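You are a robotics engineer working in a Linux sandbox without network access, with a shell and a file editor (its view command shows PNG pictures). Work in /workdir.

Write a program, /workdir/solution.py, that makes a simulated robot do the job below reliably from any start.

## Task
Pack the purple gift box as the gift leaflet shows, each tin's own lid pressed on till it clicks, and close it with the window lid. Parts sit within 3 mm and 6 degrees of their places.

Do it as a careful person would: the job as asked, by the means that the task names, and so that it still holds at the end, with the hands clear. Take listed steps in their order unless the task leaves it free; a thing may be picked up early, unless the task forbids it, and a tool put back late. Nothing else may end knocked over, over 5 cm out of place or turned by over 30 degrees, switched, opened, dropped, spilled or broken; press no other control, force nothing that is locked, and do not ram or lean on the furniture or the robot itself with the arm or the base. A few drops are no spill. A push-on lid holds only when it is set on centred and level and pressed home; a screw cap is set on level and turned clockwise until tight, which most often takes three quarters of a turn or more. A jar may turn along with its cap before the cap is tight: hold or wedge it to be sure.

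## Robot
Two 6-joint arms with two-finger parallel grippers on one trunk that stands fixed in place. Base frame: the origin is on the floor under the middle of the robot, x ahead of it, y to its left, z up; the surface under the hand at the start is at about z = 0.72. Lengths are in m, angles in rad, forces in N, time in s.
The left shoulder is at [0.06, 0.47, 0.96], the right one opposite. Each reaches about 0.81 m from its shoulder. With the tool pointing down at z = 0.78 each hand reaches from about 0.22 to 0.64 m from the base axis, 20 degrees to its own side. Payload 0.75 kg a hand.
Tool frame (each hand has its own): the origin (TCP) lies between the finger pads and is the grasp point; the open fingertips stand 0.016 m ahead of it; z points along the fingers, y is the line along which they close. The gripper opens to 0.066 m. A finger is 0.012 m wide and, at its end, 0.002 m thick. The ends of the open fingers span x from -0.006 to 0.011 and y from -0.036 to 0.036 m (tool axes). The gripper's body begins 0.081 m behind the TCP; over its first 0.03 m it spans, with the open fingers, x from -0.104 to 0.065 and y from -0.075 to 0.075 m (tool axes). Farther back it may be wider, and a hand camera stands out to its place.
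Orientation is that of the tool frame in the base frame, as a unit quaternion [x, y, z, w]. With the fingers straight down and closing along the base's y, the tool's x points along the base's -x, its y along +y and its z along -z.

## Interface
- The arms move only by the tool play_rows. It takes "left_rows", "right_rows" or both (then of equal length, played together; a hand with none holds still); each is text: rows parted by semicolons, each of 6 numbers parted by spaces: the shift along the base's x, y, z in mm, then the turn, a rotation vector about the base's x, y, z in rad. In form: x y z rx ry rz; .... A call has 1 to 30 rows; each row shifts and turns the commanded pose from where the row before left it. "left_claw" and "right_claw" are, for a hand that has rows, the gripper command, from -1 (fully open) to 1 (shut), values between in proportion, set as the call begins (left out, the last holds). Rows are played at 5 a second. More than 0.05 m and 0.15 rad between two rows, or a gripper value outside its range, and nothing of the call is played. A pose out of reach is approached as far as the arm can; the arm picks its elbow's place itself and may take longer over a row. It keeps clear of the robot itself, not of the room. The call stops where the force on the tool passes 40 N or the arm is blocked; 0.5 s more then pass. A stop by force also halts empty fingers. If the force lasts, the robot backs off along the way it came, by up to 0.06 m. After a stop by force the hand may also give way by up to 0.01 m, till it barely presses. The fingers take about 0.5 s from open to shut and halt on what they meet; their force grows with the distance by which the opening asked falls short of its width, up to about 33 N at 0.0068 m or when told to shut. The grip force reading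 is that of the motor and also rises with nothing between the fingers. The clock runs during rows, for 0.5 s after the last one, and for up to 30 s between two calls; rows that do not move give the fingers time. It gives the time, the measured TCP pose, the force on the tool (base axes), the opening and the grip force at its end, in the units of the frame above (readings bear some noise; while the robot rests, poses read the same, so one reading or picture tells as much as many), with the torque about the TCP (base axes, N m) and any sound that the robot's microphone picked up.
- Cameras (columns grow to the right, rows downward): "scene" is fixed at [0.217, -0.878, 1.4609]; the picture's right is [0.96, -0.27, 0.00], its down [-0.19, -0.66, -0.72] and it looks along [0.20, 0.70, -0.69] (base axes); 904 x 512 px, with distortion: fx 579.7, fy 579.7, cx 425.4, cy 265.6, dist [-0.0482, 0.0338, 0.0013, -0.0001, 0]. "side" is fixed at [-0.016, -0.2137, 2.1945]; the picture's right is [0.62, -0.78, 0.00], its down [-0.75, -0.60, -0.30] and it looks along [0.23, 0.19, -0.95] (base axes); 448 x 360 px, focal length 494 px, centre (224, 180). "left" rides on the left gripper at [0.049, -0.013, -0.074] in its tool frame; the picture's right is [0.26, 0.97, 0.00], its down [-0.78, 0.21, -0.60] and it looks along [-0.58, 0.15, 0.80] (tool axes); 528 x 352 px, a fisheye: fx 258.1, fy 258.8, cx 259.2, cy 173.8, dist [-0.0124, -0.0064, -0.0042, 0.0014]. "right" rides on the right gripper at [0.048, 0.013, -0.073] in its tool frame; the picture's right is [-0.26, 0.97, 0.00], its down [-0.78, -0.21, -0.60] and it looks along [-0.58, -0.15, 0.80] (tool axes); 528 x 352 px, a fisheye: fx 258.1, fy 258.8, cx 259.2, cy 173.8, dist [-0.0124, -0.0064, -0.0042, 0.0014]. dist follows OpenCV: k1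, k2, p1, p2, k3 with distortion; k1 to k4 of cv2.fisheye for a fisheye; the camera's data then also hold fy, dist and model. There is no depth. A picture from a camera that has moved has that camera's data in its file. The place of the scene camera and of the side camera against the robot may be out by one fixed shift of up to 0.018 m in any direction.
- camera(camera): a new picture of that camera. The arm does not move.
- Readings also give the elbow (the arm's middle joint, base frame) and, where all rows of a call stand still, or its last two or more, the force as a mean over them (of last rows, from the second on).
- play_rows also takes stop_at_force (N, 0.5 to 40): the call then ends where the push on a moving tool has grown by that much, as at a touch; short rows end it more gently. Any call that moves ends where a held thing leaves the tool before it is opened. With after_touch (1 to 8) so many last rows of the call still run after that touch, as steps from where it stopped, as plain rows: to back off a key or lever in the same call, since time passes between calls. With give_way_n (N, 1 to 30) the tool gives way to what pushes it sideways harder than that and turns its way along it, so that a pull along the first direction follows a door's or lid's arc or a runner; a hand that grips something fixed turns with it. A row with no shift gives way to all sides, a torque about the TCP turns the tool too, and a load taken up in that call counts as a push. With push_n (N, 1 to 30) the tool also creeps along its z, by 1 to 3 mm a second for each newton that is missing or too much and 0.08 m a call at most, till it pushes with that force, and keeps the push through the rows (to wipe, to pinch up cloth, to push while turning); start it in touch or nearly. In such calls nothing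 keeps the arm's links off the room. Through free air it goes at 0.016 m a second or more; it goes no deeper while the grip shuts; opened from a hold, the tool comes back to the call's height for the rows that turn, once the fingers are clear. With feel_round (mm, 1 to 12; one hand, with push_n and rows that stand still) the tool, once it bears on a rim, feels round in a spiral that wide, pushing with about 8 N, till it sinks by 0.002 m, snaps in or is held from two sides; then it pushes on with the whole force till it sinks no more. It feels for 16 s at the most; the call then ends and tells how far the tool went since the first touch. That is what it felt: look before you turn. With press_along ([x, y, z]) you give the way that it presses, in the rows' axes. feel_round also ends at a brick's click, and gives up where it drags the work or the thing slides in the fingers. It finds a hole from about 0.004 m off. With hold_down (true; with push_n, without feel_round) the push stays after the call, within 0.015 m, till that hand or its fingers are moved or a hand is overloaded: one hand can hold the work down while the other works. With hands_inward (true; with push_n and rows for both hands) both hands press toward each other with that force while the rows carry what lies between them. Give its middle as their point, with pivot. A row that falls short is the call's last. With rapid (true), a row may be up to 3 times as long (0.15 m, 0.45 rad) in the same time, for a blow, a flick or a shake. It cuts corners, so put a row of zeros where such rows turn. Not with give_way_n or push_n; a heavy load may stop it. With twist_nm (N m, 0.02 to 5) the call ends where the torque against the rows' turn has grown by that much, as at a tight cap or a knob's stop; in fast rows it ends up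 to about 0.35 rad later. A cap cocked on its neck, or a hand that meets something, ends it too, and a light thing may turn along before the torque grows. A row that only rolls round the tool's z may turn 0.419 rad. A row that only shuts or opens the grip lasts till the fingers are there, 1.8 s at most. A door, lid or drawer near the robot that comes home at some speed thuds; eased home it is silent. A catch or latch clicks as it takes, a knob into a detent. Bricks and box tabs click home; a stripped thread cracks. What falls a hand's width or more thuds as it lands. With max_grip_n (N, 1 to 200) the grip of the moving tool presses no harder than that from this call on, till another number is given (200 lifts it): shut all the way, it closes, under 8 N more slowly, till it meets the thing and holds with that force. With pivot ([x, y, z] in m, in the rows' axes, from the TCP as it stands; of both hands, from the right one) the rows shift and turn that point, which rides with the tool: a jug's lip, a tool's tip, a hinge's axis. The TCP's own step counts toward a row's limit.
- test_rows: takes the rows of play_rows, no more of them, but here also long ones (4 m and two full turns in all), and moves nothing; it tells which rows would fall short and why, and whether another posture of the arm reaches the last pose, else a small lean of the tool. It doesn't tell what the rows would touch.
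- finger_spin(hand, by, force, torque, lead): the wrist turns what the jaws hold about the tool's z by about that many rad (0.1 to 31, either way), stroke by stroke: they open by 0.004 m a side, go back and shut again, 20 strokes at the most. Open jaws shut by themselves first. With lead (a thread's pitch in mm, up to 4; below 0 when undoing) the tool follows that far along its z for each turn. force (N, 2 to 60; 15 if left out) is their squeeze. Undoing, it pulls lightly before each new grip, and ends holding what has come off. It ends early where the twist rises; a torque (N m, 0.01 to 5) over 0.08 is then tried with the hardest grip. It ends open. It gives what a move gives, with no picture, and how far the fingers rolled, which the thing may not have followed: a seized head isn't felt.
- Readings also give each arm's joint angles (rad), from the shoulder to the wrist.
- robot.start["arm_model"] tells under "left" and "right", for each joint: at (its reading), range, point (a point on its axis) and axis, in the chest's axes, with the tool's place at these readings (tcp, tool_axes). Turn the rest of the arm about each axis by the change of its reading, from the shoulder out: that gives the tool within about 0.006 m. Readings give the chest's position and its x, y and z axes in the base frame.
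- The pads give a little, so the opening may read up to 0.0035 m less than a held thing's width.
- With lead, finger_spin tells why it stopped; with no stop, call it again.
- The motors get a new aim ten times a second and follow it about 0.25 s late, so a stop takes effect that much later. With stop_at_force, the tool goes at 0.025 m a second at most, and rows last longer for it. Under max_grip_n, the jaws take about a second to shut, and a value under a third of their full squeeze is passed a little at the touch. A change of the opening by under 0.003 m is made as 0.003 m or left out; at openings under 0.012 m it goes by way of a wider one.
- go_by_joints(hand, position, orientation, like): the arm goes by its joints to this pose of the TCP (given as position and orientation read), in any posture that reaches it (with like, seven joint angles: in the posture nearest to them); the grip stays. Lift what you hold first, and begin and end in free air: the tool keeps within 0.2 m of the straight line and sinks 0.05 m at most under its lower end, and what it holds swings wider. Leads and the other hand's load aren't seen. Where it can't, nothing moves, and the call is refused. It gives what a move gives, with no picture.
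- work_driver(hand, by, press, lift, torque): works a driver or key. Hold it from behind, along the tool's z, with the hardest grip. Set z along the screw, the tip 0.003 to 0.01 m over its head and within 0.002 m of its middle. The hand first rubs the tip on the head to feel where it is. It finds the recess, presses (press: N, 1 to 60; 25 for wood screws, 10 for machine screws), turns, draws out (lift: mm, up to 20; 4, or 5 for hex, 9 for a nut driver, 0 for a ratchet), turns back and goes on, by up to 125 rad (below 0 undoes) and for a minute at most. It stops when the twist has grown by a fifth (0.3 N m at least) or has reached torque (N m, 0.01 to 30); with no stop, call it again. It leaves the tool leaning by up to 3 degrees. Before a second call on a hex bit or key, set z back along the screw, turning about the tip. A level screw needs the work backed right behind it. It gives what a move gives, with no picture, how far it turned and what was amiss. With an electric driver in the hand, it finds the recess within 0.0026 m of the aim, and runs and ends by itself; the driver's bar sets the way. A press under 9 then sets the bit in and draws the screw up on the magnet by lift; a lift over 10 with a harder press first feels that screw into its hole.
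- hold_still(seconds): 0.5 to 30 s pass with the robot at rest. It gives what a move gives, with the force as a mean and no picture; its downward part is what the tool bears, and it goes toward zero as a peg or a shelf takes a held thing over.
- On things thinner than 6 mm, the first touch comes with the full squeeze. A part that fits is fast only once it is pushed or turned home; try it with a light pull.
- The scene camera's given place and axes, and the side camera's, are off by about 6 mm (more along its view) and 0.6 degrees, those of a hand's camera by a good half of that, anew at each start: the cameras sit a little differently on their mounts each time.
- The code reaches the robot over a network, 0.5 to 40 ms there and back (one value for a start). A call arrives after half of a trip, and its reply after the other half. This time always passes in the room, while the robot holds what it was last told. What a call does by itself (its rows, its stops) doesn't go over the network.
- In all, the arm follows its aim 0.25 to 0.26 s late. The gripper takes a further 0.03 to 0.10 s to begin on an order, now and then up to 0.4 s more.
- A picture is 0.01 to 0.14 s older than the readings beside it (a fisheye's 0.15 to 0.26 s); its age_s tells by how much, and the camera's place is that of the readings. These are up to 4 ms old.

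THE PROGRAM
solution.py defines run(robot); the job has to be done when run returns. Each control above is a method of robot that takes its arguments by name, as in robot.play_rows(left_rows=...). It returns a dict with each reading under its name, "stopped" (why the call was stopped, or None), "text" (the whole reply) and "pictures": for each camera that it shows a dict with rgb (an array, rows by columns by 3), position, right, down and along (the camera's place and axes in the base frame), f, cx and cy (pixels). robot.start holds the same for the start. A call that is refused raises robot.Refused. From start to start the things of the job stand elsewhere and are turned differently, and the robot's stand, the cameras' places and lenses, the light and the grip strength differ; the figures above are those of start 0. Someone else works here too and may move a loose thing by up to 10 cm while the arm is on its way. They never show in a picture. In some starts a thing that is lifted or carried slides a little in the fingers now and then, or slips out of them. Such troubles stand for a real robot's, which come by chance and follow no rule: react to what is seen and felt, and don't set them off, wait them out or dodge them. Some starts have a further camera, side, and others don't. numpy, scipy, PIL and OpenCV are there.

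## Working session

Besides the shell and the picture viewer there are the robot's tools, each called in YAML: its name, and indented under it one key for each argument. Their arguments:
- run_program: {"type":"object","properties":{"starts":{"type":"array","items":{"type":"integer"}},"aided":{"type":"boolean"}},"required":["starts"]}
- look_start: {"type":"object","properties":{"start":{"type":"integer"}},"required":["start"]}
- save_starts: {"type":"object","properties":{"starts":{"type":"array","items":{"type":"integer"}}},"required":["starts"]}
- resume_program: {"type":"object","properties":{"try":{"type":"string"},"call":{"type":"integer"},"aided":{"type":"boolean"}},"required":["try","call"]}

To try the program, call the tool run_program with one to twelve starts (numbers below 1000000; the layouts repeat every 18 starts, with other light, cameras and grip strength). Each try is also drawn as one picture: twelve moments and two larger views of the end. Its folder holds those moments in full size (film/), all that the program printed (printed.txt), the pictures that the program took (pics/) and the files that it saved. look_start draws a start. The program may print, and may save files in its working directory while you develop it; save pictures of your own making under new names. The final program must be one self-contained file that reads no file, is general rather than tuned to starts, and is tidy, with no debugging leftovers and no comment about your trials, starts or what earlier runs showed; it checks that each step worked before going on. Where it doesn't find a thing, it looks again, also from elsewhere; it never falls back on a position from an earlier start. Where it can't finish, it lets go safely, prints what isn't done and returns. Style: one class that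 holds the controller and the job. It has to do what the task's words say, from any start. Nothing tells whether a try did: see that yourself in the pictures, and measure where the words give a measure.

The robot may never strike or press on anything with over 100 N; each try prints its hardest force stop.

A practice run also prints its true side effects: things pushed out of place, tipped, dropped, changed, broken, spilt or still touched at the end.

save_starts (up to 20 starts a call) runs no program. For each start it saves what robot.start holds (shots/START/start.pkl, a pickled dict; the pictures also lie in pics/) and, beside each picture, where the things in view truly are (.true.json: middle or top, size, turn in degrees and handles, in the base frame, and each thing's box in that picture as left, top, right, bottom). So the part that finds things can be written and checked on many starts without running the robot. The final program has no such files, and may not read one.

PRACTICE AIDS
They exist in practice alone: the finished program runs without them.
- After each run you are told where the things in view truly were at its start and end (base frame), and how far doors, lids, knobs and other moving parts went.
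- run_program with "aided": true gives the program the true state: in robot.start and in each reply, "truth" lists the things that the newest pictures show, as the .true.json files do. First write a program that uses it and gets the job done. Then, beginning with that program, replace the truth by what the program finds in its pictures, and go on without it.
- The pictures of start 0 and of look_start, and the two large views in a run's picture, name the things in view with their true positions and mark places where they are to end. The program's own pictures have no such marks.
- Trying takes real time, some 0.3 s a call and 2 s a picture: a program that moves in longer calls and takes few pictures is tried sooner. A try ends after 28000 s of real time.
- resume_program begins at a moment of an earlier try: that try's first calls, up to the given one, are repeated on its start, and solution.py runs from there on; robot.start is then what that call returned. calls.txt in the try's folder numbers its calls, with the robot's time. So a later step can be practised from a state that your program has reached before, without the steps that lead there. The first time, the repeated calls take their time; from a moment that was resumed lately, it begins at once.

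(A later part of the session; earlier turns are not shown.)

```bash
cd /workdir && wc -l src/*.py && cat build.sh && cat src/a_head.py
```

```text
   247 src/a_head.py
   272 src/b_arm.py
   295 src/c_box.py
   149 src/d_survey.py
   132 src/e_parts.py
   213 src/f_plan.py
   201 src/g_handle.py
   173 src/h_cover.py
   160 src/i_job.py
    29 src/x1.py
    36 src/x2.py
    37 src/x3.py
    32 src/x4.py
    65 src/x5.py
   117 src/x6.py
    19 src/x7.py
    18 src/x8.py
    13 src/x9.py
     1 src/xx.py
    45 src/z_dev.py
  2254 total
#!/bin/bash
cd /workdir; cat src/[a-m]_*.py src/z_dev.py src/$1.py > solution.py; python3 -m py_compile solution.py
"""Packs the candle gift box as its leaflet shows and closes it with the window lid."""
from collections import namedtuple

import cv2
import numpy as np
from scipy.spatial.transform import Rotation

HANDS = ("left", "right")
UP = np.array([0.0, 0.0, 1.0])
TABLE = 0.72
MAT = 0.006
TIP = 0.016
OPEN = 0.066
CRUISE = TABLE + 0.12
STAND = 0.19
ATTEMPTS = 7
LEANS, FAR_LEANS = (0.0, 0.15, -0.15, 0.3, -0.3, 0.42), (0.52, 0.6, 0.68, 0.75, 0.82)
KNOT_LEANS = (0.0, 0.15, 0.3, 0.42, 0.52, 0.62, 0.7)
TABLE_COLOUR = np.array([0.89, 1.0, 0.86])

# The box, in its own frame: x along the rows, y toward the tins, z = 0 on top of the insert.
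INSERT = TABLE + 0.011
FLOOR = -0.006
POCKETS = np.array([[x, 0.0442, 0.0287] for x in (-0.069, 0.0, 0.069)]
                   + [[x, -0.0118, 0.0212] for x in (-0.0765, -0.0255, 0.0255, 0.0765)]
                   + [[x, -0.0557, 0.0156] for x in (-0.0765, -0.0255, 0.0255, 0.0765)])
CARD, WALL, FLANGE = (0.1039, 0.0789, 0.002), (0.1063, 0.0813, 0.0072), (0.1129, 0.0879, -0.0072)

# The window lid, from the middle of its window: half length, half width, depth; half the ribbon's width.
COVER, RIBBON = (0.1107, 0.0858, 0.053), 0.0092

# Round parts: greatest radius, height, how high the fingertips take them, the grip (N), how high they sit in the part
# under them, how much narrower their top shows on the near side, and their edge circles (height, radius, and 1 if
# seen from outside or -1 if from inside).
Shape = namedtuple("Shape", "radius height tips grip rise inset edges")
CUP = Shape(0.0205, 0.017, 0.0075, 14, 0, 0, [(0.017, 0.0202, 0), (0.017, 0.0189, 0), (0.0015, 0.0202, 1)])
REFILL = Shape(0.018, 0.0175, 0.009, 14, 0.0015, 0, [(0.0175, 0.0177, 0), (0.002, 0.0178, 1)])
MELT = Shape(0.015, 0.019, 0.007, 14, 0, 0, [(0.019, 0.0121, 0), (0.013, 0.0149, 1)])
TUBE = Shape(0.015, 0.042, 0.017, 16, 0, 0, [(0.042, 0.0145, 0), (0.03, 0.015, 1), (0.012, 0.015, 1), (0.001, 0.0149, 1)])
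TIN = Shape(0.028, 0.039, 0.019, 25, 0, 0, [(0.039, 0.026, 0), (0.031, 0.0253, -1), (0.027, 0.0282, 1)])
LID = Shape(0.0285, 0.012, 0.004, 20, 0.028, 0, [(0.012, 0.0273, 0), (0.001, 0.0283, 1)])

# The parts in the leaflet's order: name, shape, pocket, and the ranges of red and of blue over green on its top.
METALS = ("gold", "black", "silver")
LEAFLET = ([("red cup", CUP, pocket, (1.6, 9.0), (0.6, 1.3)) for pocket in (3, 4, 5, 6)]
           + [("refill", REFILL, pocket, (0.9, 1.15), (0.78, 1.05)) for pocket in (3, 4, 5, 6)]
           + [("pink melt", MELT, 7, (0.95, 1.5), (0.97, 1.16)), ("green melt", MELT, 8, (0.3, 0.85), (0.2, 0.76)),
              ("orange melt", MELT, 9, (0.95, 2.2), (0.0, 0.74)), ("blue tube", TUBE, 10, (0.2, 0.9), (1.15, 3.0))]
           + [(metal + " tin", TIN, pocket, (0.9, 1.15), (0.76, 1.05)) for pocket, metal in enumerate(METALS)]
           + [(metal + " lid", LID, pocket, (0.9, 1.35), (0.2, 1.08)) for pocket, metal in enumerate(METALS)])

# The map of the table: its middle, half its sides and its step.
MAP = (0.52, 0.0, 0.38, 0.66, 0.002)

# For each joint: half the width of its friction band, and how far it keeps from its ends (rad).
FRICTION = np.array([0.003, 0.019, 0.0065, 0.002, 0.004, 0.004])
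JOINT_MARGINS = np.array([0.08, 0.015, 0.08, 0.08, 0.08, 0.08])

# A finger's outline as its camera sees it, from the middle of its pad (tool axes).
FINGER = np.array([[0.0075, -0.0003, 0.0165], [0.0075, 0.0025, 0.0165], [0.015, 0.026, -0.031], [0.03, 0.036, -0.04],
                   [0.035, 0.06, -0.075], [0.0, 0.0, -0.075], [-0.014, -0.0003, -0.045], [-0.006, -0.0003, 0.0165]])


def turn(vector):
    return cv2.Rodrigues(np.asarray(vector, float))[0]


def turn_of(matrix):
    return Rotation.from_matrix(matrix).as_rotvec()


def frame(matrix, origin):
    result = np.eye(4)
    result[:3, :3], result[:3, 3] = matrix, origin
    return result


def flat(x, y, z, yaw=0.0):
    return frame(turn([0, 0, yaw]), [x, y, z])


def inverse(pose):
    return frame(pose[:3, :3].T, -pose[:3, :3].T @ pose[:3, 3])


def apply(pose, points):
    return np.asarray(points) @ pose[:3, :3].T + pose[:3, 3]


def nudged(pose, step):
    """The pose shifted and turned about its own origin, along the base's axes."""
    return frame(turn(step[3:]) @ pose[:3, :3], pose[:3, 3] + step[:3])


def lifted(pose, height):
    return frame(pose[:3, :3], pose[:3, 3] + height * UP)


def tilt_of(pose):
    return np.arccos(np.clip(pose[2, 2], -1, 1))


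def difference(a, b):
    return np.r_[a[:3, 3] - b[:3, 3], turn_of(a[:3, :3] @ b[:3, :3].T)]


def yaw_of(pose):
    return np.arctan2(pose[1, 0], pose[0, 0])


def jaw_yaw(tool):
    return np.arctan2(-tool[0, 1], tool[1, 1])


def wrap(angle, period=2 * np.pi):
    return (angle + period / 2) % period - period / 2


def skew(v):
    return np.array([[0, -v[2], v[1]], [v[2], 0, -v[0]], [-v[1], v[0], 0]])


def attitude(yaw, lean):
    """Tool axes with level jaws, the fingers leaning from straight down toward the given yaw."""
    cy, sy, cl, sl = np.cos(yaw), np.sin(yaw), np.cos(lean), np.sin(lean)
    return np.array([[-cy * cl, -sy, cy * sl], [-sy * cl, cy, sy * sl], [-sl, 0, -cl]])


def firmness(spread, axes=np.eye(3), lever=np.zeros(3)):
    """Weight of a belief in a pose whose spreads hold along the given axes, at a point off its origin."""
    change = np.block([[axes.T, -axes.T @ skew(lever)], [np.zeros((3, 3)), axes.T]])
    return change.T @ np.diag(np.asarray(spread, float) ** -2) @ change


def ring(count):
    angles = np.arange(count) * 2 * np.pi / count
    return np.c_[np.cos(angles), np.sin(angles), np.zeros(count)]


def polygon(corners, count=6):
    """Points along the sides of a closed figure."""
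    return np.concatenate([np.linspace(a, b, count, endpoint=False) for a, b in zip(corners, np.roll(corners, -1, 0))])


def rectangle(half_x, half_y, z=0.0, count=24):
    """Points along a rectangle's sides, short of its corners, and the outward direction at each."""
    outward = np.repeat(ring(4).round(), count, axis=0)
    along = np.cross(UP, outward) * np.tile(np.linspace(-0.95, 0.95, count), 4)[:, None]
    return (outward + along) * [half_x, half_y, 0] + z * UP, outward


def pixels(view, points):
    """Where points of the base frame show in a picture."""
    p = apply(inverse(view["pose"]), points)
    x, y, z = p[..., 0], p[..., 1], p[..., 2]
    k = view.get("dist", np.zeros(5))
    if view.get("model") == "fisheye":
        r = np.hypot(x, y) + 1e-12
        t = np.arctan2(r, z)
        t2 = np.minimum(t * t, 2.0)
        s = t * (1 + t2 * (k[0] + t2 * (k[1] + t2 * (k[2] + t2 * k[3])))) / r
        a, b = x * s, y * s
    else:
        x, y = x / np.maximum(z, 1e-3), y / np.maximum(z, 1e-3)
        r2 = np.minimum(x * x + y * y, 1.5)
        s = 1 + r2 * (k[0] + r2 * (k[1] + r2 * k[4]))
        a = x * s + 2 * k[2] * x * y + k[3] * (r2 + 2 * x * x)
        b = y * s + k[2] * (r2 + 2 * y * y) + 2 * k[3] * x * y
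    return np.stack([view["f"] * a + view["cx"], view.get("fy", view["f"]) * b + view["cy"]], -1)


def sample(image, uv):
    """The image's values at the given places, zero outside it."""
    uv = np.clip(uv, -50, 2000).astype(np.float32)
    grid = uv.reshape(len(uv), -1, 2)
    values = cv2.remap(image, grid[..., 0], grid[..., 1], cv2.INTER_LINEAR)
    return values.reshape(uv.shape[:-1] + image.shape[2:])


def blank(mask, outline, margin=3):
    corners = [np.round(np.clip(outline, -2000, 2000)).astype(np.int32)]
    cv2.fillPoly(mask, corners, 0)
    cv2.polylines(mask, corners, True, 0, 2 * margin)


def plane(pose, half_x, half_y, step):
    """A grid of points on the xy plane of a frame; rows run along y, columns along x."""
    nx, ny = int(round(half_x / step)), int(round(half_y / step))
    x, y = np.meshgrid(np.arange(-nx, nx + 1) * step, np.arange(-ny, ny + 1) * step)
    return apply(pose, np.stack([x, y, 0 * x], -1))


def disc(radius):
    return cv2.getStructuringElement(cv2.MORPH_ELLIPSE, (2 * int(radius / MAP[4]) + 1,) * 2)


def signed_distance(mask):
    """Distance of each map cell from the mask's border, positive inside."""
    inside, outside = (cv2.distanceTransform(np.uint8(side), cv2.DIST_L2, 5) for side in (mask > 0, mask == 0))
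    return np.clip(inside - outside, -500, 500) * MAP[4]


def beyond(pose, halves, points):
    """How far points lie outside a level rectangle."""
    excess = np.abs(apply(inverse(pose), points)[..., :2]) - halves[:2]
    return np.linalg.norm(np.maximum(excess, 0), axis=-1) + np.minimum(excess.max(-1), 0)


def edge_directions(image, softness):
    """For each pixel, how strong its edge is (up to 1) and which way it runs (as a doubled angle)."""
    dx, dy = cv2.Sobel(image, -1, 1, 0) / 4, cv2.Sobel(image, -1, 0, 1) / 4
    field = np.dstack([(dx * dx - dy * dy).sum(2), (2 * dx * dy).sum(2)])
    size = np.sqrt(np.linalg.norm(field, axis=2, keepdims=True)) + 1e-3
    return field / size / (size + softness)


def materials(image):
    """Masks of the table's green, the mats' cork, the box's purple and the ribbon's yellow."""
    r, g, b = cv2.split(image + 1)
    r, b = r / g, b / g
    green = (r > 0.78) & (r < 0.97) & (b > 0.76) & (b < 0.96) & (g > 25) & (g < 245)
    cork = (r > 1.22) & (r < 1.7) & (b > 0.6) & (b < 0.87) & (g > 18)
    purple = (r > 1.1) & (b > 1.05) & (b > 0.7 * r)
    yellow = (r > 0.95) & (r < 1.35) & (b < 0.7)
    return np.dstack([green, cork, purple, yellow]).astype(np.float32)


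class Packer:
    def __init__(self, robot):
        self.robot = robot
        self.reading = robot.start
        self.links, self.command, self.aim, self.bias, self.heading = {}, {}, {}, {}, {}
        self.errors = {hand: np.zeros(12) for hand in HANDS}
        self.sightings = []
        self.places = []
        self.covariance = None
        self.balance = {}
        self.box = self.cover = self.cover_rest = self.ground = self.station = self.working = self.load = None
        self.clicks = self.scans = 0
        self.mishaps = (RuntimeError, ValueError, cv2.error, robot.Refused)
        self.scenery = np.zeros((0, 4))
        self.parts = [dict(name=name, shape=shape, pocket=pocket, colour=np.array([red, blue]),
                           pose=None, seat=None, pressed=False, tried=[]) for name, shape, pocket, red, blue in LEAFLET]
        for hand in HANDS:
            self.read_links(hand)
            self.adopt_command(hand)
```

```bash
cd /workdir && cat src/b_arm.py
```

```text
    # ---------------------------------------------------------------- kinematics

    def read_links(self, hand):
        model = self.robot.start["arm_model"][hand]
        used = [0, 1, 3, 4, 5, 6]
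        chest = np.array(self.robot.start["chest position"]).round(3)
        points = np.array(model["point"])[used] + chest
        tcp = np.array(model["tcp"]) + chest
        axes, at = np.array(model["axis"])[used], np.array(model["at"])[used]
        upper, fore, last = points[2] - points[1], points[4] - points[2], tcp - points[4]
        side = np.cross(UP, points[4] - points[1])
        signs = np.sign((axes * [UP, side, side, fore, side, last]).sum(1))
        lengths = np.linalg.norm([upper, fore, last], axis=1)
        out = np.cross(side, UP) / np.linalg.norm(side)
        self.links[hand] = dict(
            shoulder=points[1], lengths=lengths, signs=signs,
            crook=np.arctan2(upper @ out, upper[2]) - at[1] * signs[1],
            limits=np.sort(np.array(model["range"])[used] * signs[:, None], axis=1))

    def forward(self, hand, q, at=None):
        """The tool's pose at the joint angles q, and the Jacobian of the TCP or of another point."""
        link = self.links[hand]
        waist = turn([0, 0, q[0]])
        fore = waist @ turn([0, q[1] + q[2], 0])
        rolled = fore @ turn([0, 0, q[3]])
        tool = rolled @ turn([0, q[4], 0]) @ turn([0, 0, q[5]])
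        upper = q[1] + link["crook"]
        elbow = link["shoulder"] + link["lengths"][0] * (waist @ [np.sin(upper), 0, np.cos(upper)])
        wrist = elbow + link["lengths"][1] * fore[:, 2]
        tcp = wrist + link["lengths"][2] * tool[:, 2]
        axes = np.array([UP, waist[:, 1], waist[:, 1], fore[:, 2], rolled[:, 1], tool[:, 2]])
        origins = np.array([link["shoulder"], link["shoulder"], elbow, wrist, wrist, wrist])
        return frame(tool, tcp), np.r_[np.cross(axes, (tcp if at is None else at) - origins).T, axes.T]

    def solve(self, hand, pose):
        """Joint angles for a tool pose (elbow up), and how far the wrist is from the shoulder."""
        link = self.links[hand]
        a, b, c = link["lengths"]
        wrist = pose[:3, 3] - c * pose[:3, 2] - link["shoulder"]
        span = np.linalg.norm(wrist)
        bend = np.arccos(np.clip((span ** 2 - a * a - b * b) / (2 * a * b), -1, 1))
        waist = np.arctan2(wrist[1], wrist[0])
        upper = np.arctan2(np.hypot(*wrist[:2]), wrist[2]) - np.arctan2(b * np.sin(bend), a + b * np.cos(bend))
        m = (turn([0, 0, waist]) @ turn([0, upper + bend, 0])).T @ pose[:3, :3]
        q = [waist, upper - link["crook"], bend + link["crook"], np.arctan2(m[1, 2], m[0, 2]),
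             np.arccos(np.clip(m[2, 2], -1, 1)), np.arctan2(m[2, 1], -m[2, 0])]
        return np.array(q), span

    def joints_for(self, hand, pose):
        """The joint readings at which the tool truly has this pose."""
        return self.solve(hand, pose)[0] - self.errors[hand][:6]

    def slack(self, hand, pose):
        """Positive where the pose is well within reach: the least margin, in metres of stretch."""
        q, span = self.solve(hand, pose)
        q = q - self.errors[hand][:6]
        limits = self.links[hand]["limits"]
        spare = np.min(np.minimum(q - limits[:, 0], limits[:, 1] - q) - JOINT_MARGINS)
        spare = min(spare, 1.3 - abs(q[3]), q[4] - 0.3)
        return min(self.links[hand]["lengths"][:2].sum() - 0.008 - span, span - 0.2, spare * 0.2)

    def read_tool(self, hand):
        axes = Rotation.from_quat(self.reading[hand + "_orientation"]).as_matrix()
        return frame(axes, self.reading[hand + "_position"])

    def joints(self, hand):
        """The joint angles that agree best with all that the arm reads."""
        q = np.array(self.reading[hand + "_joint angles"])[[0, 1, 3, 4, 5, 6]] * self.links[hand]["signs"]
        pose, jacobian = self.forward(hand, q)
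        weights = np.array([0.00015] * 3 + [0.0012] * 3) ** -2
        information = jacobian.T @ (jacobian * weights[:, None]) + np.eye(6) / 0.0006 ** 2
        return q + np.linalg.solve(information, jacobian.T @ (weights * difference(self.read_tool(hand), pose)))

    def tool(self, hand):
        """The true pose of the tool."""
        return self.forward(hand, self.joints(hand) + self.errors[hand][:6])[0]

    # ---------------------------------------------------------------- motion

    def band(self, hand, q):
        """Middle and half width of the lead that the command needs over the joints to move them."""
        load = -self.forward(hand, q)[1][2, 1] / 0.55
        half = FRICTION.copy()
        half[1] *= 0.25 + 0.75 * load
        return np.array([0, -0.024 * load, -0.006, 0, 0, 0]), half

    def adopt_command(self, hand):
        """Takes the arm's present pose as its commanded one, as after a stop."""
        self.command[hand] = self.read_tool(hand)
        self.aim[hand] = self.joints(hand)
        self.bias[hand] = np.zeros(6)
        self.heading[hand] = np.zeros(6)

    def rebase(self, hand, pose=None):
        """Goes to a pose by the joints, after which the commanded pose is known exactly."""
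        pose = self.read_tool(hand) if pose is None else pose
        quaternion = Rotation.from_matrix(pose[:3, :3]).as_quat()
        self.reading = self.robot.go_by_joints(hand=hand, position=pose[:3, 3].tolist(), orientation=quaternion.tolist())
        self.adopt_command(hand)
        self.command[hand], self.aim[hand] = pose, self.solve(hand, pose)[0]

    def play(self, hand, aims, **options):
        """Plays one row for each set of commanded joint angles."""
        for first in range(0, len(aims), 30):
            rows = []
            for aim in aims[first:first + 30]:
                pose = self.forward(hand, aim)[0]
                step = difference(pose, self.command[hand]) * [1000, 1000, 1000, 1, 1, 1]
                rows.append(" ".join("%.5f" % value for value in step))
                self.command[hand], self.aim[hand] = pose, aim
            self.reading = self.robot.play_rows(**{hand + "_rows": ";".join(rows)}, **options)
            self.clicks += "snap" in str(self.reading.get("heard"))
            if self.reading["stopped"] or "out of reach" in self.reading["text"]:
                self.adopt_command(hand)
                raise RuntimeError("the %s arm stopped: %s" % (hand, self.reading["stopped"] or "out of reach"))

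    def spaced(self, hand, aims, stride):
        """The way through these joint aims, cut into rows of at most the given length."""
        rows, last = [], self.aim[hand]
        for aim in aims:
            jacobian = self.forward(hand, (last + aim) / 2)[1]
            step = jacobian @ (aim - last)
            count = max(np.linalg.norm(step[:3]) / stride, np.linalg.norm(step[3:]) / 0.125,
                        np.abs(aim - last).max() / 0.14, 1)
            count = int(np.ceil(count))
            rows += [last + (aim - last) * (i + 1) / count for i in range(count)]
            last = aim
        return rows

    def follow(self, hand, path, stride=0.035, rest=0, learn=True, **options):
        """Moves through a list of joint readings, leading each joint by its friction."""
        last = self.joints(hand)
        heading, aims = self.heading[hand].copy(), []
        for q in path:
            moving = np.abs(q - last) > 0.0004
            heading[moving] = np.sign(q - last)[moving]
            middle, half = self.band(hand, q)
            aim = np.clip(q + middle + heading * half + self.bias[hand], *self.links[hand]["limits"].T)
            aim[2] = max(aim[2], self.links[hand]["crook"] + 0.17)
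            aims.append(aim)
            last = q
        rows = self.spaced(hand, aims, stride)
        self.play(hand, rows + rows[-1:] * rest, **options)
        q = self.joints(hand)
        middle, half = self.band(hand, q)
        self.heading[hand] = heading
        if learn:
            self.bias[hand] = self.aim[hand] - q - middle - heading * half

    def line(self, hand, goal, start=None):
        """Joint readings along the straight way to a pose."""
        start = self.tool(hand) if start is None else start
        step = difference(goal, start)
        count = int(np.ceil(max(np.linalg.norm(step[:3]) / 0.03, np.linalg.norm(step[3:]) / 0.12, 1)))
        return [self.joints_for(hand, nudged(start, step * (i + 1) / count)) for i in range(count)]

    def move(self, hand, goal, stride=0.015, learn=True):
        self.follow(hand, self.line(hand, goal), stride, 1, learn)

    def travel(self, hand, goal):
        """Rises over what is in the way, swings across with the load kept level, and comes down."""
        here = self.tool(hand)
        height = self.skyline(hand, here, goal) + self.hang(here) + 0.02
        first, second = self.raised(hand, here, height), self.raised(hand, goal, height)
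        a, b = self.joints_for(hand, first), self.joints_for(hand, second)
        count = int(np.ceil(max(np.abs(b - a).max() / 0.12, np.linalg.norm(first[:3, 3] - second[:3, 3]) / 0.03, 1)))
        path = self.line(hand, first) if first[2, 3] > here[2, 3] + 0.002 else []
        leans = [turn([0, 0, -jaw_yaw(pose)]) @ pose[:3, :3] for pose in (first, second)]
        for share in np.arange(1, count + 1) / count:
            pose = self.forward(hand, a + (b - a) * share + self.errors[hand][:6])[0]
            if self.load:
                pose[:3, :3] = turn([0, 0, jaw_yaw(pose)]) @ turn(share * turn_of(leans[1] @ leans[0].T)) @ leans[0]
            pose[2, 3] = max(pose[2, 3], min(first[2, 3], second[2, 3]))
            path.append(self.joints_for(hand, self.drawn_in(hand, pose)))
        if second[2, 3] > goal[2, 3] + 0.002:
            path += self.line(hand, goal, second)
        self.follow(hand, path, rest=1)

    def hang(self, tool):
        """How far the fingers and what they hold reach below the TCP."""
        if not self.load:
            return TIP
        return tool[2, 3] - (tool @ self.load["held"])[2, 3] + (0.005 if self.load["part"] else COVER[2])

    def skyline(self, hand, start, goal):
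        """The height of the tallest thing near the way between two poses."""
        if self.ground is None:
            return CRUISE - TIP
        a, b = self.solve(hand, start)[0], self.solve(hand, goal)[0]
        way = np.array([self.forward(hand, q)[0][:2, 3] for q in np.linspace(a, b, 12)])
        things = self.obstacles([self.load and self.load["part"]], scenery=False)
        gaps = np.linalg.norm(things[:, None, :2] - way, axis=2).min(1) - things[:, 2]
        return things[gaps < (0.16 if self.holds_cover() else 0.07), 3].max(initial=TABLE + 0.015)

    def holds_cover(self):
        return bool(self.load) and self.load["part"] is None

    def home(self, hand):
        return frame(attitude(0, 0), self.links[hand]["shoulder"] + [0.27, 0, 0.02])

    def use(self, hand):
        """Parks the other arm so that this one has the table to itself."""
        if self.working not in (None, hand):
            self.rise(self.working, CRUISE + 0.04)
            self.travel(self.working, self.home(self.working))
        self.working = hand

    def rise(self, hand, height):
        if self.tool(hand)[2, 3] < height - 0.005:
            self.move(hand, self.raised(hand, self.tool(hand), height), 0.025)

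    def distance(self, hand, points):
        """How far places are from the arm's shoulder, seen from above."""
        return np.linalg.norm(np.asarray(points)[..., :2] - self.links[hand]["shoulder"][:2], axis=-1)

    def nearest_hand(self, point):
        """The hand to look at a place with: the working one, unless it is too far off."""
        return min(HANDS, key=lambda hand: max(0.56, self.distance(hand, point)) - 0.01 * (hand == self.working))

    def bearing(self, hand, point):
        x, y = point[:2] - self.links[hand]["shoulder"][:2]
        return np.arctan2(y, x)

    def raised(self, hand, pose, height):
        """The pose lifted to a height, and drawn in as far as the arm's reach calls for."""
        if pose[2, 3] >= height:
            return pose
        return self.drawn_in(hand, frame(pose[:3, :3], [*pose[:2, 3], height]))

    def drawn_in(self, hand, pose):
        link = self.links[hand]
        wrist = pose[:3, 3] - link["lengths"][2] * pose[:3, 2] - link["shoulder"]
        limit = np.sqrt((link["lengths"][:2].sum() - 0.0075) ** 2 - wrist[2] ** 2)
        excess = max(0, 1 - limit / np.hypot(*wrist[:2]))
        return frame(pose[:3, :3], pose[:3, 3] - excess * wrist * [1, 1, 0])

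    def sink(self, hand, depth, goal=None):
        """Lowers the tool step by step till it bears on something; short of a goal, it first seeks a way past."""
        start, free = self.tool(hand), self.reading[hand + "_force"][2]
        lead = self.aim[hand] - self.joints_for(hand, start)

        def bears(height):
            lag = self.tool(hand)[2, 3] - height
            self.note("   sink %.1f: %.1f" % ((start[2, 3] - height) * 1000, (start[2, 3] - height - lag) * 1000),
                      "%.1f" % (self.reading[hand + "_force"][2] - free), goal is not None and difference(self.tool(hand), goal)[:3] * 1000)
            return lag > 0.0045 or (lag > 0.0015 and self.reading[hand + "_force"][2] > free + 2.5)

        for drop in np.arange(0.0025, depth + 0.002, 0.0025):
            self.play(hand, [self.joints_for(hand, lifted(start, -drop)) + lead] * 2)
            if bears(start[2, 3] - drop):
                if goal is None or self.tool(hand)[2, 3] < goal[2, 3]:
                    return
                lead += self.wriggle(hand, goal)
                if bears(start[2, 3] - drop):
                    return

    def wriggle(self, hand, goal):
        """Rubs the load round the goal with the wrist, so that it slips off a rim; gives the change of aim."""
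        wrist = np.zeros((6, 2))
        wrist[3:5] = np.linalg.inv(self.forward(hand, self.aim[hand])[1][:2, 3:5])
        centre = (goal - self.tool(hand))[:2, 3]
        radii = np.r_[np.linspace(0.002, 0.004, 10), 0.004, 0.004, 0.003, 0.002, 0, 0]
        self.play(hand, list(self.aim[hand] + (centre + np.tile(ring(8), (2, 1))[:, :2] * radii[:, None]) @ wrist.T))
        self.note("   wriggled")
        return wrist @ centre

    def grip(self, hand, width, force=200, rows=3):
        """Opens or shuts the fingers; gives the opening that they come to."""
        claw = {hand + "_claw": float(np.clip(1 - 2 * width / OPEN, -1, 1))}
        self.play(hand, [self.aim[hand]] * rows, max_grip_n=force, **claw)
        return self.reading[hand + "_opening"]
```

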